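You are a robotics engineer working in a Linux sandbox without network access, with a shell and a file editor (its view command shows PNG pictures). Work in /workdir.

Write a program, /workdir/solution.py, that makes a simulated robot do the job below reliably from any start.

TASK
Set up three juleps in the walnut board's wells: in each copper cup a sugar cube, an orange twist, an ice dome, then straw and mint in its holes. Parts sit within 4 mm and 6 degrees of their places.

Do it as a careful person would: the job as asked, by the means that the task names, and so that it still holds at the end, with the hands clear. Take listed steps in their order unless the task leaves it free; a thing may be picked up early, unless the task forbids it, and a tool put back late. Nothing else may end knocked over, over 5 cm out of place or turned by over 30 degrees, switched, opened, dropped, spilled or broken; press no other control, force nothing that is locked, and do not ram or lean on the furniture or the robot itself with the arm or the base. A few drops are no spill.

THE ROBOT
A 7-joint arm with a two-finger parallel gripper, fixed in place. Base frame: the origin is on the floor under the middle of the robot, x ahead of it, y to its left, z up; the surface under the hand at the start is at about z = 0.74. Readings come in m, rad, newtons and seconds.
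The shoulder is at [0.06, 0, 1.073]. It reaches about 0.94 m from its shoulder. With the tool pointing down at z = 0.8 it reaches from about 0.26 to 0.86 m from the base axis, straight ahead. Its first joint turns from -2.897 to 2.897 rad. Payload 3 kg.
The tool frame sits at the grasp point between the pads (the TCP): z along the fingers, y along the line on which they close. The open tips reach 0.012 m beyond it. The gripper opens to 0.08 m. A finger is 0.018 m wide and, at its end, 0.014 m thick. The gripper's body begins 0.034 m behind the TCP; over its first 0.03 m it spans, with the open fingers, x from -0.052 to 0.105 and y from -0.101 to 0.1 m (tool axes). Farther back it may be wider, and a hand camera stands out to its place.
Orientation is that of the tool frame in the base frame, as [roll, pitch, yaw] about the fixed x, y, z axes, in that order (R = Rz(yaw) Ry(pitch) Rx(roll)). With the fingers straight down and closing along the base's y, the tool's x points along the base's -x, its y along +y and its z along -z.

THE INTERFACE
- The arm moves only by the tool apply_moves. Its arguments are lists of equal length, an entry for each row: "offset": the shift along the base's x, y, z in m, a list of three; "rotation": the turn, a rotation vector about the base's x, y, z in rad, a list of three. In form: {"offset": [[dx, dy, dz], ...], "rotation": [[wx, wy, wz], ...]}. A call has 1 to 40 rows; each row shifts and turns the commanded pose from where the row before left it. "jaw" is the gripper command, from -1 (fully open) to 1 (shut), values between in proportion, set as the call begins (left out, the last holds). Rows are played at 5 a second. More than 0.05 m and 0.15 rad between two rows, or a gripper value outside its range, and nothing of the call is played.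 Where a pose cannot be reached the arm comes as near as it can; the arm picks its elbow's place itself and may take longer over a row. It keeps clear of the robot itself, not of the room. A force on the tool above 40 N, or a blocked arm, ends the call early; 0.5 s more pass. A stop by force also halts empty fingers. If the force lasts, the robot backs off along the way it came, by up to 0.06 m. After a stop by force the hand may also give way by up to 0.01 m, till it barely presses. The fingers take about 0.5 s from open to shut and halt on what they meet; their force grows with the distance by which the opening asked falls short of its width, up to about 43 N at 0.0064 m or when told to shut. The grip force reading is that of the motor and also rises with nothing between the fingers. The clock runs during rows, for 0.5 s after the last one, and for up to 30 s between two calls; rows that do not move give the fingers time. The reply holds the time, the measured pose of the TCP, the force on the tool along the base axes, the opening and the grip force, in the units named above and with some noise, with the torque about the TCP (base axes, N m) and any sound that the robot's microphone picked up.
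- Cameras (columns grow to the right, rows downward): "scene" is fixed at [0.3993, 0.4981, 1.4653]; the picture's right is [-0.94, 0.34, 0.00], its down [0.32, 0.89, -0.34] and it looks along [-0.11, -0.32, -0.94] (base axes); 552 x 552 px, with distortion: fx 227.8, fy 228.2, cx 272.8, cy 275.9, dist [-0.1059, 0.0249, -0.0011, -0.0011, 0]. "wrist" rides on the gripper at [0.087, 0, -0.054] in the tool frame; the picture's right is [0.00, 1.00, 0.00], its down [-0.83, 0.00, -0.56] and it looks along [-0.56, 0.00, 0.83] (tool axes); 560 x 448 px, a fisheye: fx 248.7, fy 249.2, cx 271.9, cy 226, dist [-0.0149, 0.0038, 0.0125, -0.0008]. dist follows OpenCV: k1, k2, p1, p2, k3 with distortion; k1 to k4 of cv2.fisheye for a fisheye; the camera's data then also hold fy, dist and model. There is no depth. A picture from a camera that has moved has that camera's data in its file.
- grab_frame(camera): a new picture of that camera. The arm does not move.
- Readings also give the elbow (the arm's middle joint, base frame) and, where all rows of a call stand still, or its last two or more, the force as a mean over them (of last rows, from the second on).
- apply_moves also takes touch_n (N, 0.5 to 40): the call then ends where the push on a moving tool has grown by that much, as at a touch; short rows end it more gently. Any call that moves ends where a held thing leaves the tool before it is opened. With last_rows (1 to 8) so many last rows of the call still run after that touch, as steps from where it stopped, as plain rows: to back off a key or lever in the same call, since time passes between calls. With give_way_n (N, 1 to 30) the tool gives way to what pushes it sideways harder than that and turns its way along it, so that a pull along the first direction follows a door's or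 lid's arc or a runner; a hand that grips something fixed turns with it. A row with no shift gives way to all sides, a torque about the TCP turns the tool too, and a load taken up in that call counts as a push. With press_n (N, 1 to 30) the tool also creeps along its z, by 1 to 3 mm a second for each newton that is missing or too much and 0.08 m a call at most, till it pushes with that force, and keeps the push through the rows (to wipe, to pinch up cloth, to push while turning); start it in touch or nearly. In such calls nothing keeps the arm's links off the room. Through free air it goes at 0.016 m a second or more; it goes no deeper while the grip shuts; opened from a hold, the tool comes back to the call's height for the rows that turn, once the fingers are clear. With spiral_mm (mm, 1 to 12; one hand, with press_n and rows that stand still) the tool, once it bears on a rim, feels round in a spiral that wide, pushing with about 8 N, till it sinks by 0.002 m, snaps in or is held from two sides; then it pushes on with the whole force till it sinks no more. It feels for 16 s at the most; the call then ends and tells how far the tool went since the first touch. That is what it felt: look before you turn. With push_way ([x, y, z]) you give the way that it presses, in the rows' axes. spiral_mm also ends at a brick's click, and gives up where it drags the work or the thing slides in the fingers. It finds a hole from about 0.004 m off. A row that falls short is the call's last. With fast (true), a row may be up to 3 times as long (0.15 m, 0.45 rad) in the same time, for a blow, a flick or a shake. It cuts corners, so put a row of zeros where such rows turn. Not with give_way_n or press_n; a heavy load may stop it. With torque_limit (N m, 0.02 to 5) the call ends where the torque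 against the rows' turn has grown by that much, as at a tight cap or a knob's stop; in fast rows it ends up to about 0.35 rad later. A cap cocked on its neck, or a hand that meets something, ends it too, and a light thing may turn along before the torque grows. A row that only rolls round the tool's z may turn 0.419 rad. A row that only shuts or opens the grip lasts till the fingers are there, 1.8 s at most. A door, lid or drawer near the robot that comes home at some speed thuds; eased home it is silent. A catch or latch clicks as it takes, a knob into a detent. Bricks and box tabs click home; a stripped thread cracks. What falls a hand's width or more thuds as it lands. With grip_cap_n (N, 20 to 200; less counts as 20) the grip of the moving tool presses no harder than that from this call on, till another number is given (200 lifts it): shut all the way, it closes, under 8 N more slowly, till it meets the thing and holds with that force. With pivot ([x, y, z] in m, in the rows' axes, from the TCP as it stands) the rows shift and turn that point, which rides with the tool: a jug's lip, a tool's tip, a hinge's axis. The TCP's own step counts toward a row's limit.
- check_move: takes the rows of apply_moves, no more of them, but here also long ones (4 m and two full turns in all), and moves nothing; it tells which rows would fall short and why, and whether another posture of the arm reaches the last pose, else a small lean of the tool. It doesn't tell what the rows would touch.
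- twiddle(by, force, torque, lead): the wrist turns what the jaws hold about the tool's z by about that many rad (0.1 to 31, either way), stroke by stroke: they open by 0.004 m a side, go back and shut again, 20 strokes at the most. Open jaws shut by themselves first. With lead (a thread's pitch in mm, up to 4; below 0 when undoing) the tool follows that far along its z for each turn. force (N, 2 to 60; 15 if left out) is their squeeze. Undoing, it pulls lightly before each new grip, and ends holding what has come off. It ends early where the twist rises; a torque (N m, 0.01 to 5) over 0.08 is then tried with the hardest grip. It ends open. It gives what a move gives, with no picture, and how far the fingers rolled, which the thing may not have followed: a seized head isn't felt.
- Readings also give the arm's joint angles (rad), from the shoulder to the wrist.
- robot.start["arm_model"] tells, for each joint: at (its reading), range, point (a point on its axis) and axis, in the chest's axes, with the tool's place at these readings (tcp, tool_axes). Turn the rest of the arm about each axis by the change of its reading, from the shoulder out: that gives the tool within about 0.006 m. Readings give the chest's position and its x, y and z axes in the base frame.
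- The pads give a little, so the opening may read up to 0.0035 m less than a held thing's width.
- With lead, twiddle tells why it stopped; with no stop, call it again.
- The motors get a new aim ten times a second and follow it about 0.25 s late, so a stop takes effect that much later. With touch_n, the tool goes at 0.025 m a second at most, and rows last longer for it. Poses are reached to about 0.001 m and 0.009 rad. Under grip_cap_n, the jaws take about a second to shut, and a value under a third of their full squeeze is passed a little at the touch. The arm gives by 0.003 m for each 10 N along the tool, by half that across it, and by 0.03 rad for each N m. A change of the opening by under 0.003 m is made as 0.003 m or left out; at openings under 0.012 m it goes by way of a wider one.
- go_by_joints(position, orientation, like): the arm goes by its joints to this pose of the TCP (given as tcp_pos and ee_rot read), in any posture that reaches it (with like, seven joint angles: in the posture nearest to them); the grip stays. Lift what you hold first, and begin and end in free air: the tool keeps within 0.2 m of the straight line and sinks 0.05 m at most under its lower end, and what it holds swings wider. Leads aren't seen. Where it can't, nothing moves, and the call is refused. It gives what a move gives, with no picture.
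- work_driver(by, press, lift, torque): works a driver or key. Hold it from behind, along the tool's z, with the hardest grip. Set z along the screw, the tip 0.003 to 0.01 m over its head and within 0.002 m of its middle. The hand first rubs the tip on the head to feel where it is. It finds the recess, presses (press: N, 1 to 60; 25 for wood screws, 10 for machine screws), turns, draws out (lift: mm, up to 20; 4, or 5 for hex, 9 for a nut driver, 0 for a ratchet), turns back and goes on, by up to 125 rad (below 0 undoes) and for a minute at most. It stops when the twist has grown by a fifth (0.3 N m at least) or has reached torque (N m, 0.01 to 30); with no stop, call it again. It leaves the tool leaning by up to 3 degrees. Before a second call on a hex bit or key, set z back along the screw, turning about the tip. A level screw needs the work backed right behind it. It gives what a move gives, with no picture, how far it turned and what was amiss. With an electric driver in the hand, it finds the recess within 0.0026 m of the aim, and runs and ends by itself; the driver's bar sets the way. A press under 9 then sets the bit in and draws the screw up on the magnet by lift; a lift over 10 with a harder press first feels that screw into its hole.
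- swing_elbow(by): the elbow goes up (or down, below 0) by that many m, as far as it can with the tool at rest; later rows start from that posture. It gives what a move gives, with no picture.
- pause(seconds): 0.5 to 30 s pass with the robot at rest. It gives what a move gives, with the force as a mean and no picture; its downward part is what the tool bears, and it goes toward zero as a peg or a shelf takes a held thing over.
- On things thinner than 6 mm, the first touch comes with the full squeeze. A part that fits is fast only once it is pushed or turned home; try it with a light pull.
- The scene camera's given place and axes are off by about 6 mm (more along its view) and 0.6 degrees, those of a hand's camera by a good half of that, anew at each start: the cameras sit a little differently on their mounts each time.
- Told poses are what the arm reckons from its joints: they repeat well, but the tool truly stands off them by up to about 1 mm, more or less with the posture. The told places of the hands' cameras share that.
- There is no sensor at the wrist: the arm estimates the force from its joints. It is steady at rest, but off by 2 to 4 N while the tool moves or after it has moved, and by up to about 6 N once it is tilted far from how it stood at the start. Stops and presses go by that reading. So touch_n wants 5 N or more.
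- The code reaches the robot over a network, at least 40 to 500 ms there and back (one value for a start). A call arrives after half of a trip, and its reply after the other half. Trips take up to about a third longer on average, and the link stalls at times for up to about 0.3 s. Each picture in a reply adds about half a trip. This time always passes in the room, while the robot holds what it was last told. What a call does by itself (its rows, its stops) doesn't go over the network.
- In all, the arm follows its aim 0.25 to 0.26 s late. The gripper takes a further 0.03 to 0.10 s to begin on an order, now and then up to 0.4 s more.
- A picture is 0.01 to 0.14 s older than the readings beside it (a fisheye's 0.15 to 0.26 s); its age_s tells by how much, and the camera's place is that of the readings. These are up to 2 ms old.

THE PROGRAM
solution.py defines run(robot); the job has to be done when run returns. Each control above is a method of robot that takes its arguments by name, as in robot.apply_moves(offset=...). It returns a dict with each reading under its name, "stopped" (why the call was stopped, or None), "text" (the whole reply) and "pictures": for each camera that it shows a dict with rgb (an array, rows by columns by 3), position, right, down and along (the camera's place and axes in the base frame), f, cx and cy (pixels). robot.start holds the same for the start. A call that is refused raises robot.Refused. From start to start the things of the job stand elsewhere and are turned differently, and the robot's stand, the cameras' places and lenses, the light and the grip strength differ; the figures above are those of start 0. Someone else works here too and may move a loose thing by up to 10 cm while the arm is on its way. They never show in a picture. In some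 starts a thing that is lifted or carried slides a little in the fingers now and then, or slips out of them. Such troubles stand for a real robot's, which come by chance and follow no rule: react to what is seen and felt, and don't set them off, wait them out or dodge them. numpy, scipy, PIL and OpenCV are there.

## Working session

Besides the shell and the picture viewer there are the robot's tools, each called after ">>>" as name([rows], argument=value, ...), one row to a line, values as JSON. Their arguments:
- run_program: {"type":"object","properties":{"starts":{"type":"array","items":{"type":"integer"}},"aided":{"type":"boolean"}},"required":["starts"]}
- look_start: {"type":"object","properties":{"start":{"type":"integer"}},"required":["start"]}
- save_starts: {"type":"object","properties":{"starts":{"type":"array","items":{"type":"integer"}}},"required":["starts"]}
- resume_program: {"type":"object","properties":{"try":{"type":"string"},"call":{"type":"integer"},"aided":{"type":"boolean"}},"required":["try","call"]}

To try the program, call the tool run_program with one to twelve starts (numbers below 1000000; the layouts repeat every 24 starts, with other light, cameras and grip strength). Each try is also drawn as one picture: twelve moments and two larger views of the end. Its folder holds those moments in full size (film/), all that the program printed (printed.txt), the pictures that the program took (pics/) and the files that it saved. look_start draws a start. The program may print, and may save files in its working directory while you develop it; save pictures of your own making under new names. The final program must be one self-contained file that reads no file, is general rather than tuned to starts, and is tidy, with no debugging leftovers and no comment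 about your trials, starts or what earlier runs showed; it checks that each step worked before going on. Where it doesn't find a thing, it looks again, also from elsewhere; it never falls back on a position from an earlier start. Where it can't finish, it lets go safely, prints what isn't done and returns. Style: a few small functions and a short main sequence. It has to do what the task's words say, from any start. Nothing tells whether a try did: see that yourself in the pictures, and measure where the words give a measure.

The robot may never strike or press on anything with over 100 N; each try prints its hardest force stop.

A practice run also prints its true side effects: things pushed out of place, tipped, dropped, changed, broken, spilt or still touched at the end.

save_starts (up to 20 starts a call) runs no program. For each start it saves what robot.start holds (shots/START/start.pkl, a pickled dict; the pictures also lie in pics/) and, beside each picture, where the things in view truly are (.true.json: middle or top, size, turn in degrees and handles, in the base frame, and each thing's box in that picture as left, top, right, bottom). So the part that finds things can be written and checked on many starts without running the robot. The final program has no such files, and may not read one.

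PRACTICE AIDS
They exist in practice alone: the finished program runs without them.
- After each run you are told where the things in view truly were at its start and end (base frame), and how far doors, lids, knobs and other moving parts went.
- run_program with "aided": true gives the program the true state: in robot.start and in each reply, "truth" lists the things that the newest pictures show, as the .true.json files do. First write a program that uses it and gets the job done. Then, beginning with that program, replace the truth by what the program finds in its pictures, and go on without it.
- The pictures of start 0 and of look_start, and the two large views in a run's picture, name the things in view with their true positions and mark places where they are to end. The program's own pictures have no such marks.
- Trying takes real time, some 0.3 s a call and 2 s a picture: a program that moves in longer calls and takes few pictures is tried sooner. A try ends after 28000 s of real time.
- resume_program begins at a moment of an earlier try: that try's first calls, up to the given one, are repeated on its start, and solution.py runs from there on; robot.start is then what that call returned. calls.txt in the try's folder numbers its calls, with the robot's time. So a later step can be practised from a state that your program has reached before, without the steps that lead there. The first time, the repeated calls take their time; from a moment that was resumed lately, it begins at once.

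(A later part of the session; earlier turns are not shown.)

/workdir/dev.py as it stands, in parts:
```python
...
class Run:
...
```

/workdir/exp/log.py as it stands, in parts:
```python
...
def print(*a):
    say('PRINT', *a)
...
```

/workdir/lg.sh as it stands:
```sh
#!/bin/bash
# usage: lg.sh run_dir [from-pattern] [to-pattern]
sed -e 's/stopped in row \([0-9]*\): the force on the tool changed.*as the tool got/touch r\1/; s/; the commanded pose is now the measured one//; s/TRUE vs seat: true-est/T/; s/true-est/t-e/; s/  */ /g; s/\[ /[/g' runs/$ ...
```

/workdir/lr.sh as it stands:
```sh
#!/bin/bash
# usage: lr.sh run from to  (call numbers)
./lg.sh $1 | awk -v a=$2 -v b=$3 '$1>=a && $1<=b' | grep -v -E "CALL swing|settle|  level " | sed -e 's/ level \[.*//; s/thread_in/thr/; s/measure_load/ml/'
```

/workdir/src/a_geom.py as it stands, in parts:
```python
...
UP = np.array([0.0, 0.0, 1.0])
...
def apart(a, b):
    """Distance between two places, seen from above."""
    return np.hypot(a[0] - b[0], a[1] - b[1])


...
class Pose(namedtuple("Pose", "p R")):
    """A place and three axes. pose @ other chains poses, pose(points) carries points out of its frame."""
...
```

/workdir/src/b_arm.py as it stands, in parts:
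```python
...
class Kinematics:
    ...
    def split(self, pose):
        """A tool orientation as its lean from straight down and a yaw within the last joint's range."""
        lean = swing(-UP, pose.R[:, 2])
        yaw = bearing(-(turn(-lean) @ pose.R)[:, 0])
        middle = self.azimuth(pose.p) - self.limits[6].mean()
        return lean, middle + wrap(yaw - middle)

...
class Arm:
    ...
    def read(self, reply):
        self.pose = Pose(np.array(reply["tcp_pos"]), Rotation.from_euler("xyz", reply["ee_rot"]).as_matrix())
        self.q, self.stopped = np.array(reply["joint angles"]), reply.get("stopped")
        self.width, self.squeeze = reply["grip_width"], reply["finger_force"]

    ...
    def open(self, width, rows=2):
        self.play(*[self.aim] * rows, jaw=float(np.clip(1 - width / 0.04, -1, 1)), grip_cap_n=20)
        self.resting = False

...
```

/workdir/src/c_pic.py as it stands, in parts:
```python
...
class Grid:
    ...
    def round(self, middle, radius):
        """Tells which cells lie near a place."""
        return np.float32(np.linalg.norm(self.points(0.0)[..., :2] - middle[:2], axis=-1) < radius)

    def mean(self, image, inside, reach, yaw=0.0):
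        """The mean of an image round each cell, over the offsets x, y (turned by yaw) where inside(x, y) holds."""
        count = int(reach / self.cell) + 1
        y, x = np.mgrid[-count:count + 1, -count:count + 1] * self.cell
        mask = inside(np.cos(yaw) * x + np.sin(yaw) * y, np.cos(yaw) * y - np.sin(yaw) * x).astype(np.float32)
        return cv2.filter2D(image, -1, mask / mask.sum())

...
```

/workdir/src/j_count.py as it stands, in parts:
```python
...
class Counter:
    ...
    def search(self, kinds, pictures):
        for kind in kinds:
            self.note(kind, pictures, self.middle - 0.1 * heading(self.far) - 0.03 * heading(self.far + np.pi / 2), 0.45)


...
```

>>> run_program(starts=[121,137,142,143,128,132], aided=true)

```text
start 121: the program ran to its end; ended at 2196 s after 1641 calls; force stops 0; side effects: none; picture: runs/047_start121/film.png
truly, at the start (base frame, m): walnut serving board middle [0.346, 0.516, 0.751], turned -45.0 degrees; copper julep cup middle [0.128, 0.607, 0.787], turned -133.0 degrees; white sugar cube middle [0.483, 0.354, 0.751], turned -38.0 degrees; orange twist middle [0.52, 0.326, 0.751], turned -44.0 degrees; crushed ice dome middle [0.327, 0.692, 0.784], turned -46.0 degrees; black paper straw middle [0.593, 0.544, 0.808], turned -45.0 degrees; mint stalk middle [0.361, 0.283, 0.749], turned -71.0 degrees; copper julep cup middle [0.327, 0.833, 0.787], turned -37.0 degrees; white sugar cube middle [0.512, 0.391, 0.751], turned -31.0 degrees; orange twist middle [0.548, 0.363, 0.751], turned -38.0 degrees; crushed ice dome middle [0.389, 0.629, 0.784], turned -46.0 degrees; black paper straw middle [0.629, 0.508, 0.808], turned -45.0 degrees; mint stalk middle [0.27, 0.414, 0.749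], turned -160.0 degrees; copper julep cup middle [0.433, 0.734, 0.787], turned 125.0 degrees; white sugar cube middle [0.541, 0.428, 0.751], turned -24.0 degrees; orange twist middle [0.577, 0.4, 0.751], turned -32.0 degrees
truly, at the end (base frame, m): walnut serving board middle [0.346, 0.516, 0.751], turned -45.0 degrees; copper julep cup middle [0.409, 0.454, 0.799], turned 137.0 degrees; crushed ice dome middle [0.409, 0.455, 0.837], turned -44.0 degrees; black paper straw middle [0.354, 0.508, 0.881], turned -86.0 degrees; mint stalk middle [0.402, 0.465, 0.881], turned 86.0 degrees; copper julep cup middle [0.35, 0.887, 0.787], turned -38.0 degrees; crushed ice dome middle [0.345, 0.517, 0.837], turned -45.0 degrees; black paper straw middle [0.629, 0.508, 0.808], turned -45.0 degrees; mint stalk middle [0.341, 0.526, 0.881], turned 1.0 degrees; copper julep cup middle [0.346, 0.516, 0.799], turned 65.0 degrees; white sugar cube middle [0.542, 0.431, 0.751], turned -23.0 degrees; orange twist middle [0.579, 0.403, 0.751], turned -32.0 degrees; crushed ice dome middle [0.45, 0.565, 0.784], turned -46.0 degrees; black paper straw middle [0.418, 0.447, 0.881], turned -82.0 degrees; mint stalk middle [0.592, 0.603, 0.749], turned 54.0 degrees; ice pan middle [0.389, 0.629, 0.745], turned -46.0 degrees

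start 137: the program ran to its end; ended at 3230 s after 1990 calls; force stops 0; side effects: none; picture: runs/047_start137/film.png
truly, at the start (base frame, m): walnut serving board middle [0.56, 0.12, 0.751], turned -90.0 degrees; copper julep cup middle [0.612, 0.329, 0.787], turned -146.0 degrees; white sugar cube middle [0.484, -0.079, 0.751], turned -96.0 degrees; orange twist middle [0.479, -0.124, 0.751], turned -102.0 degrees; crushed ice dome middle [0.68, 0.223, 0.784], turned -90.0 degrees; black paper straw middle [0.776, -0.057, 0.808], turned -85.0 degrees; mint stalk middle [0.436, 0.128, 0.749], turned -136.0 degrees; copper julep cup middle [0.779, 0.131, 0.787], turned -84.0 degrees; white sugar cube middle [0.53, -0.084, 0.751], turned -89.0 degrees; orange twist middle [0.525, -0.129, 0.751], turned -96.0 degrees; crushed ice dome middle [0.68, 0.135, 0.784], turned -90.0 degrees; black paper straw middle [0.78, -0.107, 0.808], turned -85.0 degrees; mint stalk middle [0.788, 0.234, 0.749], turned 28.0 degrees; copper julep cup middle [0.717, 0.347, 0.787], turned 100.0 degrees; white sugar cube middle [0.577, -0.089, 0.751], turned -82.0 degrees; orange twist middle [0.572, -0.135, 0.751], turned -90.0 degrees
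truly, at the end (base frame, m): walnut serving board middle [0.56, 0.12, 0.751], turned -90.0 degrees; copper julep cup middle [0.56, 0.208, 0.799], turned 124.0 degrees; crushed ice dome middle [0.559, 0.034, 0.837], turned -88.0 degrees; black paper straw middle [0.56, 0.109, 0.881], turned 126.0 degrees; mint stalk middle [0.556, 0.044, 0.881], turned 18.0 degrees; copper julep cup middle [0.56, 0.033, 0.799], turned -174.0 degrees; crushed ice dome middle [0.56, 0.208, 0.837], turned -90.0 degrees; black paper straw middle [0.56, 0.196, 0.881], turned -172.0 degrees; mint stalk middle [0.846, 0.255, 0.749], turned -170.0 degrees; copper julep cup middle [0.56, 0.12, 0.799], turned 10.0 degrees; crushed ice dome middle [0.559, 0.121, 0.837], turned -91.0 degrees; black paper straw middle [0.56, 0.022, 0.882], turned 142.0 degrees; mint stalk middle [0.659, -0.163, 0.749], turned 76.0 degrees; ice pan middle [0.68, 0.135, 0.745], turned -90.0 degrees; sugar dish middle [0.528, -0.107, 0.744], turned -6.0 degrees; green bitters bottle middle [0.53, 0.435, 0.792], turned -90.0 degrees

start 142: the program ran to its end; ended at 2738 s after 1877 calls; force stops 0; side effects: db bottle orange tipped; db bottle orange was pushed out of place; picture: runs/047_start142/film.png
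truly, at the start (base frame, m): walnut serving board middle [0.443, 0.13, 0.751], turned -10.0 degrees; copper julep cup middle [0.441, 0.283, 0.787], turned 163.0 degrees; white sugar cube middle [0.577, -0.135, 0.751], turned -92.0 degrees; orange twist middle [0.576, -0.181, 0.751], turned -98.0 degrees; crushed ice dome middle [0.679, 0.188, 0.784], turned -89.0 degrees; black paper straw middle [0.793, -0.059, 0.808], turned -92.0 degrees; mint stalk middle [0.504, -0.022, 0.749], turned -16.0 degrees; copper julep cup middle [0.621, 0.284, 0.787], turned 36.0 degrees; white sugar cube middle [0.624, -0.136, 0.751], turned -85.0 degrees; orange twist middle [0.623, -0.182, 0.751], turned -92.0 degrees; crushed ice dome middle [0.679, 0.1, 0.784], turned -89.0 degrees; black paper straw middle [0.792, -0.109, 0.808], turned -92.0 degrees; mint stalk middle [0.762, 0.078, 0.749], turned 29.0 degrees; copper julep cup middle [0.739, 0.335, 0.787], turned -169.0 degrees; white sugar cube middle [0.671, -0.137, 0.751], turned -78.0 degrees; orange twist middle [0.67, -0.183, 0.751], turned -86.0 degrees
truly, at the end (base frame, m): walnut serving board middle [0.443, 0.13, 0.751], turned -10.0 degrees; copper julep cup middle [0.443, 0.13, 0.799], turned 154.0 degrees; crushed ice dome middle [0.53, 0.117, 0.837], turned -9.0 degrees; black paper straw middle [0.793, -0.059, 0.808], turned -92.0 degrees; mint stalk middle [0.52, 0.116, 0.881], turned 98.0 degrees; copper julep cup middle [0.59, 0.357, 0.767], turned 8.0 degrees; crushed ice dome middle [0.679, 0.1, 0.784], turned -89.0 degrees; black paper straw middle [0.454, 0.129, 0.881], turned -148.0 degrees; mint stalk middle [0.762, 0.078, 0.749], turned 29.0 degrees; copper julep cup middle [0.53, 0.116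, 0.799], turned -178.0 degrees; white sugar cube middle [0.673, -0.138, 0.751], turned -77.0 degrees; orange twist middle [0.672, -0.184, 0.751], turned -85.0 degrees; crushed ice dome middle [0.442, 0.131, 0.837], turned -10.0 degrees; black paper straw middle [0.542, 0.115, 0.881], turned -154.0 degrees; mint stalk middle [0.433, 0.135, 0.881], turned -61.0 degrees; green bitters bottle middle [0.53, 0.385, 0.792], turned -90.0 degrees

start 143: the program ran to its end; ended at 3228 s after 2177 calls; force stops 1, the hardest at 40 N; side effects: none; picture: runs/047_start143/film.png
truly, at the start (base frame, m): walnut serving board middle [0.429, 0.045, 0.751], turned -178.0 degrees; copper julep cup middle [0.457, 0.179, 0.787], turned -110.0 degrees; white sugar cube middle [0.557, -0.11, 0.751], turned -97.0 degrees; orange twist middle [0.551, -0.155, 0.751], turned -103.0 degrees; crushed ice dome middle [0.681, 0.176, 0.784], turned -93.0 degrees; black paper straw middle [0.765, -0.116, 0.808], turned -89.0 degrees; mint stalk middle [0.786, 0.133, 0.749], turned -153.0 degrees; copper julep cup middle [0.567, 0.297, 0.787], turned -145.0 degrees; white sugar cube middle [0.604, -0.116, 0.751], turned -90.0 degrees; orange twist middle [0.598, -0.161, 0.751], turned -97.0 degrees; crushed ice dome middle [0.677, 0.088, 0.784], turned -93.0 degrees; black paper straw middle [0.765, -0.166, 0.808], turned -89.0 degrees; mint stalk middle [0.503, -0.1, 0.758], turned -103.0 degrees; copper julep cup middle [0.742, 0.298, 0.787], turned -98.0 degrees; white sugar cube middle [0.65, -0.121, 0.751], turned -83.0 degrees; orange twist middle [0.644, -0.167, 0.751], turned -91.0 degrees
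truly, at the end (base frame, m): walnut serving board middle [0.429, 0.045, 0.751], turned -178.0 degrees; copper julep cup middle [0.429, 0.046, 0.799], turned 77.0 degrees; crushed ice dome middle [0.342, 0.043, 0.837], turned -178.0 degrees; black paper straw middle [0.504, 0.046, 0.882], turned 92.0 degrees; mint stalk middle [0.528, 0.052, 0.881], turned -97.0 degrees; copper julep cup middle [0.517, 0.047, 0.799], turned -23.0 degrees; crushed ice dome middle [0.43, 0.046, 0.837], turned -178.0 degrees; black paper straw middle [0.33, 0.043, 0.881], turned -141.0 degrees; mint stalk middle [0.445, 0.049, 0.881], turned -120.0 degrees; copper julep cup middle [0.341, 0.042, 0.799], turned 83.0 degrees; crushed ice dome middle [0.518, 0.048, 0.837], turned -177.0 degrees; black paper straw middle [0.418, 0.045, 0.881], turned 92.0 degrees; mint stalk middle [0.354, 0.046, 0.881], turned -58.0 degrees; ice pan middle [0.677, 0.088, 0.745], turned -93.0 degrees; sugar dish middle [0.606, -0.14, 0.744], turned -7.0 degrees

start 128: the program ran to its end; ended at 3583 s after 2620 calls; force stops 0; side effects: none; picture: runs/047_start128/film.png
truly, at the start (base frame, m): walnut serving board middle [0.427, 0.016, 0.751], turned 169.0 degrees; copper julep cup middle [0.416, 0.203, 0.787], turned 150.0 degrees; white sugar cube middle [0.568, -0.122, 0.751], turned -92.0 degrees; orange twist middle [0.566, -0.168, 0.751], turned -98.0 degrees; crushed ice dome middle [0.669, 0.18, 0.784], turned -87.0 degrees; black paper straw middle [0.769, -0.107, 0.808], turned -80.0 degrees; mint stalk middle [0.431, -0.156, 0.749], turned -161.0 degrees; copper julep cup middle [0.524, 0.185, 0.787], turned -70.0 degrees; white sugar cube middle [0.615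, -0.123, 0.751], turned -85.0 degrees; orange twist middle [0.613, -0.169, 0.751], turned -92.0 degrees; crushed ice dome middle [0.673, 0.092, 0.784], turned -87.0 degrees; black paper straw middle [0.778, -0.156, 0.808], turned -80.0 degrees; mint stalk middle [0.767, 0.191, 0.749], turned 113.0 degrees; copper julep cup middle [0.743, 0.339, 0.787], turned 39.0 degrees; white sugar cube middle [0.662, -0.125, 0.751], turned -78.0 degrees; orange twist middle [0.66, -0.171, 0.751], turned -86.0 degrees
truly, at the end (base frame, m): walnut serving board middle [0.427, 0.016, 0.751], turned 169.0 degrees; copper julep cup middle [0.341, 0.033, 0.799], turned 4.0 degrees; crushed ice dome middle [0.34, 0.034, 0.837], turned -11.0 degrees; black paper straw middle [0.524, -0.002, 0.881], turned -155.0 degrees; mint stalk middle [0.502, -0.001, 0.881], turned 109.0 degrees; copper julep cup middle [0.427, 0.015, 0.799], turned -80.0 degrees; crushed ice dome middle [0.426, 0.015, 0.837], turned -11.0 degrees; black paper straw middle [0.438, 0.013, 0.881], turned -156.0 degrees; mint stalk middle [0.418, 0.02, 0.881], turned 135.0 degrees; copper julep cup middle [0.513, 0.0, 0.799], turned 32.0 degrees; crushed ice dome middle [0.512, 0.0, 0.837], turned -10.0 degrees; black paper straw middle [0.786, -0.206, 0.808], turned -80.0 degrees; mint stalk middle [0.33, 0.033, 0.881], turned 170.0 degrees; sugar dish middle [0.613, -0.146, 0.744], turned -2.0 degrees; ice pan middle [0.673, 0.092, 0.745], turned -87.0 degrees

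start 132: the program ran to its end; ended at 4011 s after 2628 calls; force stops 0; side effects: none; picture: runs/047_start132/film.png
truly, at the start (base frame, m): walnut serving board middle [0.369, 0.46, 0.751], turned -48.0 degrees; copper julep cup middle [0.191, 0.611, 0.787], turned -102.0 degrees; white sugar cube middle [0.509, 0.341, 0.751], turned -45.0 degrees; orange twist middle [0.541, 0.309, 0.751], turned -51.0 degrees; crushed ice dome middle [0.404, 0.636, 0.784], turned -51.0 degrees; black paper straw middle [0.657, 0.493, 0.808], turned -48.0 degrees; mint stalk middle [0.461, 0.72, 0.749], turned 40.0 degrees; copper julep cup middle [0.271, 0.686, 0.787], turned 142.0 degrees; white sugar cube middle [0.542, 0.375, 0.751], turned -38.0 degrees; orange twist middle [0.574, 0.342, 0.751], turned -45.0 degrees; crushed ice dome middle [0.46, 0.568, 0.784], turned -51.0 degrees; black paper straw middle [0.69, 0.456, 0.808], turned -48.0 degrees; mint stalk middle [0.379, 0.28, 0.749], turned -123.0 degrees; copper julep cup middle [0.346, 0.784, 0.787], turned 22.0 degrees; white sugar cube middle [0.575, 0.408, 0.751], turned -31.0 degrees; orange twist middle [0.607, 0.375, 0.751], turned -39.0 degrees
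truly, at the end (base frame, m): walnut serving board middle [0.368, 0.46, 0.751], turned -48.0 degrees; copper julep cup middle [0.368, 0.461, 0.799], turned -150.0 degrees; crushed ice dome middle [0.368, 0.461, 0.837], turned -48.0 degrees; black paper straw middle [0.435, 0.388, 0.881], turned -86.0 degrees; mint stalk middle [0.359, 0.466, 0.881], turned -11.0 degrees; copper julep cup middle [0.427, 0.396, 0.799], turned 34.0 degrees; crushed ice dome middle [0.427, 0.397, 0.837], turned -48.0 degrees; black paper straw middle [0.318, 0.516, 0.881], turned -83.0 degrees; mint stalk middle [0.419, 0.402, 0.881], turned 178.0 degrees; copper julep cup middle [0.309, 0.526, 0.799], turned -77.0 degrees; crushed ice dome middle [0.309, 0.525, 0.837], turned -47.0 degrees; black paper straw middle [0.375, 0.451, 0.881], turned -83.0 degrees; mint stalk middle [0.301, 0.539, 0.88], turned -12.0 degrees; ice pan middle [0.46, 0.568, 0.745], turned -51.0 degrees; sugar dish middle [0.558, 0.358, 0.744], turned 45.0 degrees
```

```bash
cd /workdir; cat > sm.sh <<'E'
#!/bin/bash
# usage: sm.sh run  -> per start: troubles and last inspection per part
for d in runs/$1_start*; do n=$(basename $d); echo "== $n $(grep END $d/log.txt | awk '{print $1,"calls",$5,"s"}')"
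python3 - $d/log.txt <<'P'
import sys,re,collections
step=None; out=collections.OrderedDict()
for l in open(sys.argv[1]):
    w=l.split()
    if len(w)<3: continue
    if w[2]=='FIT': step=w[-2][:5]+w[-1]; out.setdefault(step,[])
    elif w[2]=='PRINT':
        t=' '.join(w[3:]); t=re.sub(r'\b(a|an|the|copper|sugar|orange|ice|stalk) ','',t)[:26]; out.setdefault(step,[]).append('%s:%s'%(w[0],t))
    elif w[2]=='inspect':
        m=re.search(r'true-est \[(.*?)\] yaw (\S+) tilt (\d+)',l)
        if m:
            v=[float(x) for x in m.group(1).split()]; e=sum(x*x for x in v)**.5; y=0 if step[:3] in('cup','str','sta') or 'straw' in l else abs(float(m.group(2)))
            out[step].append('(%.1f %d %s%s)'%(e,y,m.group(3),' X' if e>4 or y>6 or int(m.group(3))>6 else ''))
        else: out[step].append('(?)')
    elif 'Traceback' in l: out.setdefault(step,[]).append('CRASH')
    elif w[2]=='laid': out[step].append('laid')
    elif w[2]=='CAUGHT': out[step].append('c')
for k,v in out.items():
    if len(v)!=1 or 'X' in v[0] or v[0][0]!='(':
        r=[]
        for x in v:
            key=x.split(':')[-1]
            if r and r[-1][1]==key: r[-1][2]+=1
            else: r.append([x,key,1])
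        print('  ',k,' '.join(x+('*%d'%n if n>1 else '') for x,_,n in r)[:330])
P
done
E
chmod +x sm.sh; ./sm.sh 047
```

```text
== 047_start121 1641 calls 2241 s
   cup1 c (1.0 0 0)
   cup0 199:cup isn't where it was 199:cup is out of reach 199:not done: cup of julep 1
   cube1 (14.3 15 90 X) 603:not done: cube of julep 1
   twist1 (15.8 106 90 X) 674:not done: twist of julep 1
   dome1 (0.9 0 0) 750:not done: dome of julep 1
   straw2 (214.8 0 0 X)
   straw1 (1.5 0 0) 905:not done: straw of julep 1
   stalk2 (4.2 0 7 X) (3.2 0 7 X)*2 (4.2 0 7 X) (4.3 0 7 X) (4.3 0 6 X) (4.3 0 5 X) (4.3 0 7 X)*2 (4.7 0 6 X) (6.1 0 6 X) (4.3 0 6 X) (4.3 0 7 X) 1495:not done: mint of julep 3
   stalk1 laid 1540:mint isn't where it was (3.3 0 7 X) (3.9 0 5) 1637:not done: mint of julep 1
== 047_start128 2620 calls 3583 s
   cup2 c*2 (1.2 0 0)
   cup1 163:cup isn't where it was (1.7 0 0)
   cup0 223:cup slipped from fingers c (0.6 0 0)
   twist2 (1.9 7 0 X)
   twist0 892:arm was stopped on its way*2 (2.9 0 0)
   straw0 1257:no straw can be found 1257:not done: straw of julep 1
   stalk2 laid 1300:mint isn't where it was (2.1 0 5) (3.3 0 3)
   stalk1 laid 1493:mint isn't where it was 1512:mint slipped from fingers (3.4 0 8 X) (4.1 0 8 X) (3.6 0 8 X) (2.6 0 3) (3.4 0 4)*2 (3.4 0 5) (3.5 0 4)*2 1944:arm was stopped on its way (2.5 0 1)
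   stalk0 laid (4.7 0 7 X) (4.0 0 7 X) (3.6 0 7 X)*4 (3.6 0 6) (4.0 0 7 X) (4.0 0 6 X) (4.0 0 7 X) (3.6 0 7 X) (2.7 0 6) 2618:not done: mint of julep 1
== 047_start132 2628 calls 3976 s
   cup0 c*11 (0.5 0 0)
   cube2 (17.4 42 90 X)
   cube0 (0.9 10 0 X)
   twist2 (15.1 0 0 X)
   twist1 (5.3 4 60 X)
   straw1 (86.3 0 0 X)
   stalk1 laid (3.8 0 7 X) (2.8 0 4) (3.9 0 6) (4.8 0 7 X) (4.8 0 6 X) (4.8 0 7 X) (3.9 0 7 X)*2 (2.9 0 5) (3.9 0 7 X) (2.9 0 7 X) (2.8 0 7 X) 2054:not done: mint of julep 2
   stalk0 laid (90.4 0 7 X)*12 2626:not done: mint of julep 1
== 047_start137 1990 calls 3225 s
   straw1 c*5 (1.4 0 0)
   stalk2 (4.7 0 4 X) (5.0 0 7 X) (4.6 0 7 X) (3.7 0 7 X) (4.3 0 7 X) (4.3 0 6 X) (6.2 0 6 X) (3.6 0 5) (3.7 0 7 X) (3.4 0 7 X) (3.7 0 7 X) (3.4 0 7 X) (6.9 0 8 X) 1756:not done: mint of julep 3
   stalk1 1780:arm was stopped on its way 1794:mint isn't where it was 1815:arm was stopped on its way 1834:fingers missed mint stalk*2 1864:mint isn't where it was 1881:fingers missed mint stalk 1895:mint isn't where it was 1914:fingers missed mint stalk*2 1943:mint isn't where it was*3 1988:fingers missed mint stalk 1988:not done: mint 
   stalk0 1988:mint is out of reach 1988:not done: mint of julep 1
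== 047_start142 1876 calls 2801 s
   cup1 136:cup slipped from fingers (1.2 0 0)
   cup0 246:no cup can be found 246:not done: cup of julep 1
   cube2 (10.0 27 90 X)
   cube1 (0.8 0 0) 416:not done: cube of julep 1
   twist2 (1.3 14 0 X)
   twist1 laid (1.6 1 0) 526:not done: twist of julep 1
   dome1 (88.0 1 0 X) 607:not done: dome of julep 1
   straw2 (313.5 0 0 X)
   straw1 (2.7 0 0) 717:not done: straw of julep 1
   stalk2 (4.3 0 7 X) (4.2 0 7 X) (3.7 0 7 X) (4.2 0 6 X) (4.2 0 7 X) (4.2 0 8 X) (3.4 0 6) (3.7 0 7 X) (3.7 0 6) (4.2 0 7 X)*2 (4.2 0 8 X) (3.7 0 8 X) 1297:not done: mint of julep 3
   stalk1 (90.8 0 8 X)*13 1874:not done: mint of julep 2 1874:not done: mint of julep 1
== 047_start143 2177 calls 3233 s
   cup1 c*2 (0.8 0 0)
   cube2 laid (0.5 0 0)
   twist2 624:twist isn't where it was 643:fingers missed twist (1.9 0 0)
   dome0 (87.3 0 0 X)
   straw1 (87.9 0 0 X)
   stalk2 laid (301.4 0 83 X)*8
   stalk1 1485:mint isn't where it was (3.3 0 2)
   stalk0 laid (4.3 0 8 X) c (4.8 0 7 X)*3 (4.3 0 7 X) (4.0 0 7 X) (3.4 0 7 X) (4.3 0 7 X) (3.4 0 7 X) (4.3 0 7 X)*3 2175:not done: mint of julep 1
```

```bash
cd /workdir; ./lg.sh 047_start121 | awk '$1>=905 && $1<=1130' | cut -c1-175 | grep -v "CALL swing"
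```

```text
905  inspect straw 1 T [-0.3 1.5 -0.2] yaw 4 tilt 0 | seen foot [-0.4 0.1 -1.1] mid [-0.5 0.1 -1.1] yaw 0.0 tilt 0.1 q 1.00
905  PRINT not done: the straw of julep 1
905  FIT mint stalk 2
905  plan [269.9 414. 748.7] inf
905  plan [360. 282.3 749. ] 1.0 tilt 0.75
905  plan [592.1 601.8 748. ] inf
912  close t-e [0.4 0.7 -0.2] yaw -0 tilt 83
923  held fetch off [1.7 -1.1 0.5] tilt 83/83 yaw 1 w 29.4 f 18.8 level
927  held thread_in/measure_load off [1. -0.6 0.9] tilt 1/0 yaw -1 w 29.4 f 18.8 level [-2.6 -0.5]
927  fit_held q 1.00 moved [-0.2 -1.6 0.1] t-e [-0.2 -0. -1.3] yaw -1 tilt 1
931  held thread_in off [0.5 0. 0.3] tilt 0/0 yaw -1 w 29.4 f 18.0 level [-2.5 1.4]
933  settle [0.2 -0.3]
936  held thread_in/feel_in off [1.2 0.3 0.4] tilt 0/0 yaw -1 w 29.4 f 18.2 level [-2.5 1.4]
948  inspect mint stalk 2 T [4.2 0.1 -0.2] yaw -1 tilt 7 | seen foot [-3.3 -3.7 -0.4] mid [2.6 2.1 -0.9] yaw 0.0 tilt 7.6 q 1.00
948  choose [403.1 461.5 880.3] 0.5 [0. 0. 4.]
960  held stand_up/thread_in/measure_load off [0.1 -0.5 -0.6] tilt 0/0 yaw -1 w 28.8 f 14.9 level [6.1 0.7]
960  fit_held q 1.00 moved [-1.7 0.6 0.1] t-e [-0.8 -0.1 0.5] yaw -1 tilt 0
964  held stand_up/thread_in off [0.2 0.2 -0.3] tilt 1/0 yaw -1 w 28.8 f 15.2 level [3.2 -0.1]
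966  settle [0.1 -0.1]
969  held stand_up/thread_in/feel_in off [-0.4 -0. -0.7] tilt 1/0 yaw -1 w 28.8 f 15.2 level [3.2 -0.1]
975  settle [0.2 0.2]
978  held stand_up off [0.3 -0.8 -0.4] tilt 3/3 yaw -1 w 28.8 f 14.8 level [-36.4 33.2]
992  inspect mint stalk 2 T [3.2 0.1 -0.2] yaw -1 tilt 7 | seen foot [-3.1 -4.2 -0.4] mid [2.6 1.7 -0.9] yaw 0.0 tilt 7.5 q 1.00
992  choose [402.8 461.3 880.3] 0.5 [-0. 0. 4.]
1003  held stand_up/thread_in/measure_load off [-0.1 0.4 -0.2] tilt 1/0 yaw -1 w 29.0 f 15.6 level [-1.8 -2.5]
1003  fit_held q 1.00 moved [-0.6 1.6 0.2] t-e [-0. -0.5 0.3] yaw -1 tilt 1
1007  held stand_up/thread_in off [0.2 -0.1 -0.1] tilt 1/0 yaw -1 w 29.0 f 15.4 level [-4. 1.4]
1008  settle [-0.1 0.1]
1011  held stand_up/thread_in/feel_in off [-0.5 -0.4 -0.1] tilt 1/0 yaw -1 w 29.0 f 15.8 level [-4. 1.4]
1014  settle [-0.3 -0. ]
1017  held stand_up off [-0.5 -0.9 -0.9] tilt 3/3 yaw -1 w 29.0 f 15.8 level [-38.3 35.5]
1029  inspect mint stalk 2 T [3.2 0.1 -0.2] yaw -2 tilt 7 | seen foot [-3.1 -4.3 -0.4] mid [2.5 1.7 -0.9] yaw 0.0 tilt 7.6 q 1.00
1029  choose [402.8 461.4 880.3] 0.5 [-0. 0. 4.]
1041  held stand_up/thread_in/measure_load off [0.1 1.2 -0.1] tilt 1/0 yaw -2 w 28.8 f 15.4 level [0.1 5.4]
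1041  fit_held q 1.00 moved [-0.7 2.5 0.3] t-e [0. -0. 0.2] yaw -2 tilt 1
1045  held stand_up/thread_in off [-0.1 -1.3 -0.4] tilt 1/0 yaw -2 w 28.8 f 15.3 level [2.9 5.3]
1047  settle [-0.2 -0.1]
1050  held stand_up/thread_in/feel_in off [-0.6 -1.1 -0.4] tilt 1/0 yaw -2 w 28.8 f 15.9 level [2.9 5.3]
1055  settle [-0.4 -0.2]
1058  held stand_up off [-0.1 -0.2 -0.5] tilt 3/3 yaw -2 w 28.8 f 14.9 level [-38.5 40. ]
1070  inspect mint stalk 2 T [4.2 0.1 -0.2] yaw -2 tilt 7 | seen foot [-3.5 -3.3 -0.4] mid [2.3 2.4 -0.9] yaw 0.0 tilt 7.5 q 1.00
1070  choose [403.1 462. 880.3] 0.5 [0. -0. 4.]
1081  held stand_up/thread_in/measure_load off [-0.8 -0.1 -0.8] tilt 0/0 yaw -3 w 29.0 f 12.1 level [0.5 4. ]
1081  fit_held q 1.00 moved [-2. -0.2 0.1] t-e [0.3 -0.6 0.8] yaw -3 tilt 0
1085  held stand_up/thread_in off [-0.5 -0.4 -0.6] tilt 2/0 yaw -3 w 29.0 f 12.6 level [3.9 3.2]
1088  settle [-0.2 0.4]
1091  held stand_up/thread_in/feel_in off [-0.4 -0.6 -0.7] tilt 2/0 yaw -3 w 29.0 f 12.3 level [-0.6 2.9]
1094  settle [0.2 0.3]
1097  held stand_up off [-0.4 -0.1 -0.1] tilt 3/3 yaw -3 w 29.0 f 12.2 level [-40.6 37.3]
1109  inspect mint stalk 2 T [4.2 1.1 -0.2] yaw -3 tilt 7 | seen foot [-3.4 -3.3 -0.4] mid [2.1 2.5 -0.9] yaw 0.0 tilt 7.3 q 1.00
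1109  choose [403.1 462.2 880.4] 0.5 [0. -0. 4.]
1121  held stand_up/thread_in/measure_load off [-0.5 0.2 0.1] tilt 1/0 yaw -3 w 29.0 f 12.5 level [-3.2 -1.9]
1121  fit_held q 1.00 moved [-1.5 2. 0.3] t-e [-0.2 -0.8 -0. ] yaw -3 tilt 1
1125  held stand_up/thread_in off [0.2 -0.3 -1. ] tilt 1/0 yaw -3 w 29.0 f 12.9 level [-0.6 -0.2]
```

```bash
cd /workdir; cat > t70.py <<'E'
from dev import *
import re
for d in sorted(glob.glob('runs/047_*')):
    r=Run(os.path.basename(d)); L=open(d+'/log.txt').read().split('\n')
    ins={int(l.split()[0]):l for l in L if 'inspect mint' in l}
    last=None
    for f in r.F:
        if f['tag']=='stand_up' and f['load']:
            seat=Pose(*r.L['seats'][f['step']]); st=Pose(f['p'],f['R'])@Pose(*f['held']); w=st.R[:,2]@seat.R
            nxt=min([k for k in ins if k>f['call']],default=None)
            if nxt is None: continue
            m=re.search(r'foot \[(.*?)\] mid \[(.*?)\] yaw \S+ tilt (\S+)',ins[nxt])
            if not m: continue
            key=(d[-3:],f['step'][1])
            if key!=last: print('\n',key,'tool y',(f['R'][:,1]@seat.R).round(1),'lean',(w[:2]*56).round(0),end=': '); last=key
            ft,md=[np.array(x.split(),float) for x in m.groups()[:2]]; top=ft+(md-ft)*56/62.25
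            print('[%.0f %.0f>%.0f %.0f]'%(*ft[:2],*top[:2]),end=' ')
E
python3 t70.py; sed -n 1,40p t57.py
```

```text
 ('121', 2) tool y [0.2 1.  0.1] lean [-0.  3.]: [-3 -4>2 1] [-3 -4>2 1] [-4 -3>2 2] [-3 -3>2 2] [-2 -4>2 2] [-1 -1>2 3] [-3 -3>2 2] [-2 -3>1 2] [-0 -2>2 3] [-1 -3>-3 3] [-2 -3>2 3] [-2 -3>1 3] [-3 3>2 -2] 
 ('121', 1) tool y [ 0.   1.  -0.1] lean [-0.  3.]: [-1 -2>1 2] 
 ('128', 2) tool y [-0.   1.   0.1] lean [ 0. -3.]: [-2 0>0 -2] 
 ('128', 1) tool y [-0.   1.   0.1] lean [-3.  0.]: [4 -2>-2 3] [3 -2>-2 3] [0 1>-3 1] [0 1>-3 1] [1 1>-3 1] [2 1>-3 1] [1 -0>-3 -0] [1 0>-3 -0] 
 ('128', 0) tool y [0.  1.  0.1] lean [-0. -3.]: [-4 2>2 -2] [-4 2>1 -2] [-5 3>1 -2] [-5 4>1 -2] [-4 3>1 -2] [-2 4>1 -2] [-4 3>2 -2] [-2 3>2 -2] [-4 4>2 -2] [-5 4>1 -2] [-3 4>0 -1] 
 ('132', 1) tool y [ 0.  1. -0.] lean [ 0. -3.]: [-0 2>2 -2] [-1 2>2 -3] [-2 2>2 -3] [-1 2>2 -3] [-3 2>2 -3] [-3 3>2 -2] [-3 3>1 -2] [-1 2>1 -2] [-3 3>1 -2] [-3 3>1 -2] [-4 3>1 -2] [-1 1>-3 2] 
 ('132', 0) tool y [ 0.  1. -0.] lean [0. 3.]: [-4 -2>1 3] [2 -2>-3 4] [-4 -2>2 3] [2 -2>-3 4] [-4 -1>2 4] [2 -2>-3 4] [-4 -2>1 3] [2 -2>-3 3] [-4 -2>2 3] [2 -2>-3 3] [-3 -3>2 3] 
 ('137', 2) tool y [-0.  1.  0.] lean [-0. -3.]: [-4 2>1 -3] [-4 1>1 -4] [-4 2>1 -3] [-5 2>0 -3] [-2 1>0 -4] [-1 2>-4 -3] [-3 3>-2 -3] [-5 2>1 -3] [-5 2>0 -3] [-5 2>1 -3] [-5 2>-0 -3] [0 2>-5 -4] 
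 ('142', 2) tool y [-0.   1.   0.1] lean [-0. -3.]: [-3 4>2 -2] [-3 3>2 -2] [-1 3>2 -2] [-3 4>3 -2] [-3 3>2 -2] [-1 3>1 -2] [-2 3>2 -2] [-2 3>2 -2] [-1 4>3 -1] [-3 4>2 -1] [-3 3>2 -2] [-4 3>2 -2] [-4 -4>1 1] 
 ('142', 1) tool y [0.3 1.  0. ] lean [-0.  3.]: [-4 -4>1 2] [-5 -4>1 2] [-5 -4>1 2] [-5 -3>1 2] [-4 -4>1 2] [-4 -3>1 2] [-5 -4>1 2] [-4 -3>1 2] [-5 -3>1 2] [-4 -4>1 2] [-4 -3>1 2] [-4 -3>1 2] 
 ('143', 2) tool y [0.  1.  0.1] lean [ 0. -3.]: [-3 3>2 -2] [-1 3>2 -2] [-3 3>2 -3] [-3 3>2 -2] [-3 3>2 -2] [-4 3>1 -2] [-0 3>0 -2] 
 ('143', 0) tool y [-0.  1. -0.] lean [ 0. -3.]: [-3 3>2 -3] [-3 2>2 -3] [-3 2>2 -3] [-3 2>1 -3] [-4 3>2 -2] [-4 3>1 -2] [-4 2>1 -3] [-4 3>1 -3] [-3 3>1 -3] [-4 3>1 -3] [-4 2>1 -3] from dev import *
for d in sorted(glob.glob('runs/04[3]*/log.pkl')):
    r=Run(d.split('/')[1]); F=r.F; L=r.L
    lines=[l for l in open(r.dir+'/log.txt') if 'inspect mint' in l]
    ev=[e for e in L['events'] if e[2]=='mint stalk']
    for e,l in zip(ev,lines):
        seat=Pose(*e[4]); f=F[e[1]-5]
        if f['tag']!='stand_up' or not f['load']: continue
        H=Pose(f['p'],f['R'])@Pose(*f['held'])
        t=min((t for t in f['truth'] if 'mint' in t['name']),key=lambda t:apart(t['centre'],seat.p))
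        dm=min((t for t in f['truth'] if 'dome' in t['name']),key=lambda t:apart(t['centre'],seat.p),default=None)
        hole=np.array(dm['centre'])-0.0125*heading(bearing(seat.R[:,0])+wrap(np.radians(dm['yaw'])-bearing(seat.R[:,0]),np.pi)) if dm else seat.p*np.nan
        c=L['calls'][f['call']-2]; c2=L['calls'][f['call']]
        print(d[14:17],e[3],'est foot',(H.p-seat.p)@seat.R*1e3,'lean',np.degrees(H.R[:,2]@seat.R)[:2],'| true-est',((t['centre']-H(0.062*UP))@seat.R*1e3).round(0),t['tilt'],'hole',((hole-seat.p)@seat.R*1e3)[:2].round(0),'Fz',c['contact_force'][2],'w %.1f>%.1f %.0f'%(c['grip_width']*1e3,c2['grip_width']*1e3,c2['finger_force']),'=>',l.split('seen')[1].replace('  ',' ').split('yaw')[0].strip(),l.split()[-3])
```

```bash
cd /workdir; python3 t57.py | cut -c1-210 | sed 's/  */ /g' | head -50; python3 - <<'E'
from dev import *
for n in ('047_start142','043_start102','043_start109'):
    r=Run(n); seen=[]
    for f in r.F:
        for t in f['truth']:
            if 'mint' in t['name'] and 0.80<t['centre'][2]<0.82 and not f['load']:
                k=(tuple(t['centre']),t['tilt'],t['yaw'])
                if k not in seen: seen.append(k); print(n,f['call'],t)
E
```

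```text
100 2 est foot [ 0.4 -0.05 0.14] lean [-1.74 0.42] | true-est [ 1. -1. 0.] 1 hole [-86. 0.] Fz 0.9 w 28.8>30.4 3 => foot [ 2.4 -0.8 0. ] mid [-3.7 0.1 -0.3] 5.6
102 2 est foot [-0.84 -1.11 1.72] lean [-1.5 0.29] | true-est [-1. -1. -1.] 1 hole [-1. -1.] Fz 9.2 w 30.1>31.9 4 => foot [ 1.9 -3.5 0. ] mid [-3.8 2.3 -0.5] 7.6
102 2 est foot [ 0.13 0.36 -0.05] lean [-1.48 0.3 ] | true-est [ 0. -1. 0.] 2 hole [-1. -1.] Fz 3.3 w 30.1>31.9 3 => foot [2.2 0. 0. ] mid [-3.5 0.7 -0.3] 5.3
103 1 est foot [ 0.08 0.28 -0.01] lean [-1.49 -0.19] | true-est [ 1. -1. 1.] 2 hole [ 1. -1.] Fz 0.4 w 29.8>31.8 3 => foot [ 2.2 -0.2 0. ] mid [-1.7 -0.1 -0.1] 3.6
104 2 est foot [ 0.31 -0.38 0.08] lean [-1.56 0.28] | true-est [-1. -1. -1.] 2 hole [ 1. -1.] Fz 1.3 w 29.1>31.0 3 => foot [ 0.4 -0.7 0. ] mid [-2.8 -0.3 -0.1] 3.0
104 1 est foot [0.18 0.33 0.02] lean [-1.42 -0.05] | true-est [ 1. -1. -1.] 0 hole [2. 0.] Fz 3.7 w 29.0>30.9 4 => foot [ 4.3 -0. 0. ] mid [-2.1 -0.9 -0.3] 5.9
104 1 est foot [-0.03 0.21 0.23] lean [-1.35 0.06] | true-est [ 0. -1. -0.] 1 hole [-0. -0.] Fz 2.0 w 29.1>31.0 2 => foot [0.5 2.9 0. ] mid [-2.9 -3.1 -0.4] 6.4
104 1 est foot [-0.03 0.08 0.03] lean [-1.58 -0.11] | true-est [ 2. -1. -1.] 0 hole [-1. 1.] Fz 1.9 w 29.1>31.0 2 => foot [2.2 3.5 0. ] mid [-3.4 -2.5 -0.5] 7.6
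104 1 est foot [ 0.77 0.11 -0.23] lean [-1.32 0.02] | true-est [-0. -2. -1.] 1 hole [-1. 1.] Fz 5.6 w 29.0>30.7 2 => foot [-2.2 3.7 0. ] mid [ 3.3 -2.1 -0.5] 7.4
104 1 est foot [ 0.14 -0.04 -0.17] lean [-1.48 -0.06] | true-est [ 0. -1. -1.] 1 hole [-0. -0.] Fz 3.7 w 29.0>30.7 2 => foot [-2.1 3.2 0. ] mid [ 3.6 -2.4 -0.5] 7.4
104 1 est foot [-0.31 -0.12 -0.34] lean [-1.41 -0.13] | true-est [ 1. -2. -0.] 1 hole [1. 1.] Fz 2.3 w 28.6>29.4 28 => foot [-1.1 3.9 0. ] mid [ 4.1 -2.4 -0.5] 7.6
104 1 est foot [-0.19 -0.11 -0.14] lean [-1.53 -0.22] | true-est [ 1. -1. -1.] 1 hole [1. 1.] Fz 2.8 w 27.7>27.7 6 => foot [-2. 1.1 0. ] mid [ 3.5 -2.1 -0.3] 6.0
104 1 est foot [ 0.09 -0.08 -0.11] lean [-1.53 -0.03] | true-est [ 2. -1. -1.] 1 hole [-0. -1.] Fz 1.2 w 27.5>27.5 8 => foot [-0.6 3. 0. ] mid [-0.3 -3.6 -0.3] 6.1
107 2 est foot [-0.35 -0.01 -0.61] lean [-1.52 -0.18] | true-est [ 25. 195. -125.] 88 hole [-0. -1.] Fz -2.4 w 28.9>30.8 2 => foot [-4.5 0.5 0. ] mid [ 1.4 -3.4 -0.4] 6.5
107 2 est foot [ 0.71 -0.13 0.05] lean [-1.39 0.05] | true-est [ 24. 195. -126.] 88 hole [-1. -2.] Fz -1.9 w 28.9>29.6 7 => foot [-3.1 1.7 0. ] mid [ 1.3 -3.8 -0.4] 6.4
107 2 est foot [ 0.38 -0.44 -0.22] lean [-1.17 -0.19] | true-est [ 24. 195. -125.] 88 hole [-1. 0.] Fz 1.9 w 28.9>30.4 2 => foot [-4. 2.9 0. ] mid [ 1.6 -2.7 -0.5] 7.3
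107 2 est foot [-0.02 0.71 0.23] lean [-1.35 0.22] | true-est [ 24. 193. -126.] 88 hole [-1. 0.] Fz -1.7 w 28.9>30.8 3 => foot [-3.1 -0.6 0. ] mid [ 1.2 2.7 -0.2] 5.0
108 1 est foot [-0.29 0.41 0.35] lean [-1.49 0. ] | true-est [ 2. -0. -1.] 1 hole [-0. 1.] Fz -1.6 w 28.8>30.6 3 => foot [-3.7 -0.2 0. ] mid [ 2.3 0.2 -0.3] 5.6
109 1 est foot [ 0.31 0.43 -0.12] lean [-1.25 0.19] | true-est [0. 1. 1.] 3 hole [ 0. -2.] Fz -0.7 w 30.2>31.9 2 => foot [ 3.1 -0.8 0. ] mid [-2.6 0. -0.3] 5.4
110 2 est foot [-0.03 0.05 -0.03] lean [-1.44 0.02] | true-est [-1. -1. -0.] 1 hole [-0. 1.] Fz 2.4 w 30.0>33.0 0 => foot [-0.2 0.1 0. ] mid [-2.2 -0.3 -0. ] 1.9
110 0 est foot [-0.25 -0.42 0.23] lean [-1.27 0.25] | true-est [93. 3. 0.] 5 hole [-2. -1.] Fz 1.6 w 30.0>29.4 22 => foot [-3.7 0.3 0. ] mid [ 1.3 -0.5 -0.2] 4.7
111 2 est foot [ 0.01 -0.04 -0.17] lean [-1.38 -0.04] | true-est [1. 0. 1.] 2 hole [1. 1.] Fz 2.7 w 29.1>30.0 27 => foot [ 3.5 -0.2 0. ] mid [-2.6 -0. -0.3] 5.7
111 1 est foot [ 0.47 -0.12 -0.45] lean [-1.43 0.14] | true-est [1. 0. 1.] 3 hole [0. 0.] Fz 2.1 w 29.4>31.5 3 => foot [ 3.2 -0.2 0. ] mid [-2.7 0. -0.3] 5.4
111 0 est foot [ 0.11 -0.07 0.22] lean [-1.24 -0.04] | true-est [87. 1. 0.] 5 hole [89. 1.] Fz 0.8 w 28.8>30.6 3 => foot [-2.2 -0. 0. ] mid [ 1.2 -0. -0.1] 3.1
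```

```bash
cd /workdir; cat > t71.py <<'E'
from dev import *
for d in sorted(glob.glob('runs/047_*')):
    r=Run(os.path.basename(d)); O=[]
    for f in r.F:
        if f['tag'] in('stand_up','stand_up/thread_in') and f['load']:
            st=Pose(f['p'],f['R'])@Pose(*f['held']); m=st(0.06225*UP)
            t=min((t for t in f['truth'] if 'mint' in t['name']),key=lambda t:apart(t['centre'],m),default=None)
            if t and apart(t['centre'],m)<0.01: O.append((t['centre']-m)@f['R']*1e3)
    print(d,len(O),np.mean(O,0),np.std(O,0))
E
python3 t71.py; ./lr.sh 047_start137 1756 1990 | cut -c1-190 | head -60
```

```text
runs/047_start121 28 [-0.02  0.04 -0.44] [0.46 0.52 0.39]
runs/047_start128 43 [-0.17 -0.47 -0.18] [0.59 0.44 0.33]
runs/047_start132 24 [-1.18  0.08 -0.5 ] [0.36 0.32 0.45]
runs/047_start137 26 [0.4  0.08 0.27] [0.53 0.38 0.28]
runs/047_start142 26 [ 0.12 -0.32  0.02] [0.46 0.4  0.37]
runs/047_start143 25 [-0.09 -0.04  0.15] [0.35 0.39 0.38]
1756  PRINT not done: the mint stalk of julep 3
1756  FIT mint stalk 1
1756  plan [660.2 -162.9 749.2] inf
1756  plan [788.5 232.6 749.4] inf
1756  choose [660.2 -162.9 749.2] 6.4 [12.5 -0. 1. ]
1756  choose [788.5 232.6 749.4] 2.1 [-6. -0. 14.]
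1766  close t-e [0.3 0.3 -0.6] yaw 0 tilt 83
1780  PRINT the arm was stopped on its way
1780  plan [660.2 -162.9 749.2] inf
1780  plan [787.7 233.7 749.6] inf
1780  choose [660.2 -162.9 749.2] 6.4 [12.5 -0. 1. ]
1780  choose [787.7 233.7 749.6] 4.4 [6. 0. 14.]
1794  about [array([794.4, 237.9, 749.8]), array([660.2, -162.9, 749.2])]
1794  PRINT a mint stalk isn't where it was
1794  plan [794.4 237.9 749.8] inf
1794  plan [660.2 -162.9 749.2] inf
1794  choose [794.4 237.9 749.8] 4.4 [0. -0. 14.]
1794  choose [660.2 -162.9 749.2] 6.4 [12.5 -0. 1. ]
1801  close t-e [-0.3 0.7 -1.1] yaw -5 tilt 83
1815  PRINT the arm was stopped on its way
1815  plan [794.3 238.3 750.1] inf
1815  plan [660.2 -162.9 749.2] inf
1815  choose [794.3 238.3 750.1] 6.4 [-6. -0. 14.]
1815  choose [660.2 -162.9 749.2] 6.4 [12.5 -0. 1. ]
1822  close t-e [1.6 -0.5 -0.3] yaw -1 tilt 83
1829  STOP lay_out/fetch/take touch r1 [-1.0, 0.6, 2.4] [0.6911, -0.1724, 0.7603]
1834  PRINT the fingers missed a mint stalk
1834  plan [794.3 238.3 750.1] inf
1834  plan [657.4 -162.5 749.3] inf
1834  choose [794.3 238.3 750.1] 6.4 [-6. -0. 14.]
1834  choose [657.4 -162.5 749.3] 3.5 [-12.5 0. 6.5]
1841  close t-e [0.3 -0.2 -0.1] yaw -1 tilt 83
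1845  STOP lay_out/fetch/take touch r1 [-0.6, 1.4, 3.6] [0.6914, -0.1736, 0.7671]
1850  PRINT the fingers missed a mint stalk
1850  plan [794.3 238.3 750.1] inf
1850  plan [658.7 -162.8 749.1] inf
1850  choose [794.3 238.3 750.1] 6.4 [-6. -0. 14.]
1850  choose [658.7 -162.8 749.1] 6.8 [6. 0. 14.]
1864  about [array([800.4, 245.7, 749.7]), array([658.7, -162.8, 749.1])]
1864  PRINT a mint stalk isn't where it was
1864  plan [800.4 245.7 749.7] inf
1864  plan [658.7 -162.8 749.1] inf
1864  choose [800.4 245.7 749.7] 2.9 [-12.5 0. 1. ]
1864  choose [658.7 -162.8 749.1] 6.8 [6. 0. 14.]
1873  close t-e [0.5 0.4 -0.6] yaw -6 tilt 83
1881  PRINT the fingers missed a mint stalk
1881  plan [800.5 245.6 749.6] inf
1881  plan [658.7 -162.8 749.1] inf
1881  choose [800.5 245.6 749.6] 4.7 [-6. 0. 14.]
1881  choose [658.7 -162.8 749.1] 6.8 [6. 0. 14.]
1895  about [array([821.8, 247.9, 750.2]), array([658.7, -162.8, 749.1])]
1895  PRINT a mint stalk isn't where it was
1895  plan [821.8 247.9 750.2] inf
1895  plan [658.7 -162.8 749.1] inf
1895  choose [821.8 247.9 750.2] 5.0 [-6. -0. 14.]
1895  choose [658.7 -162.8 749.1] 6.8 [6. 0. 14.]
1902  close t-e [1.1 2.3 -0.9] yaw -5 tilt 83
1910  STOP lay_out/fetch/take/grip stopped in row 2: the held thing left the tool [-0.6, 2.0, 3.7] [0.8057, 0.2055, 0.7743]
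1914  PRINT the fingers missed a mint stalk
1914  plan [821.9 248.7 749.9] inf
```

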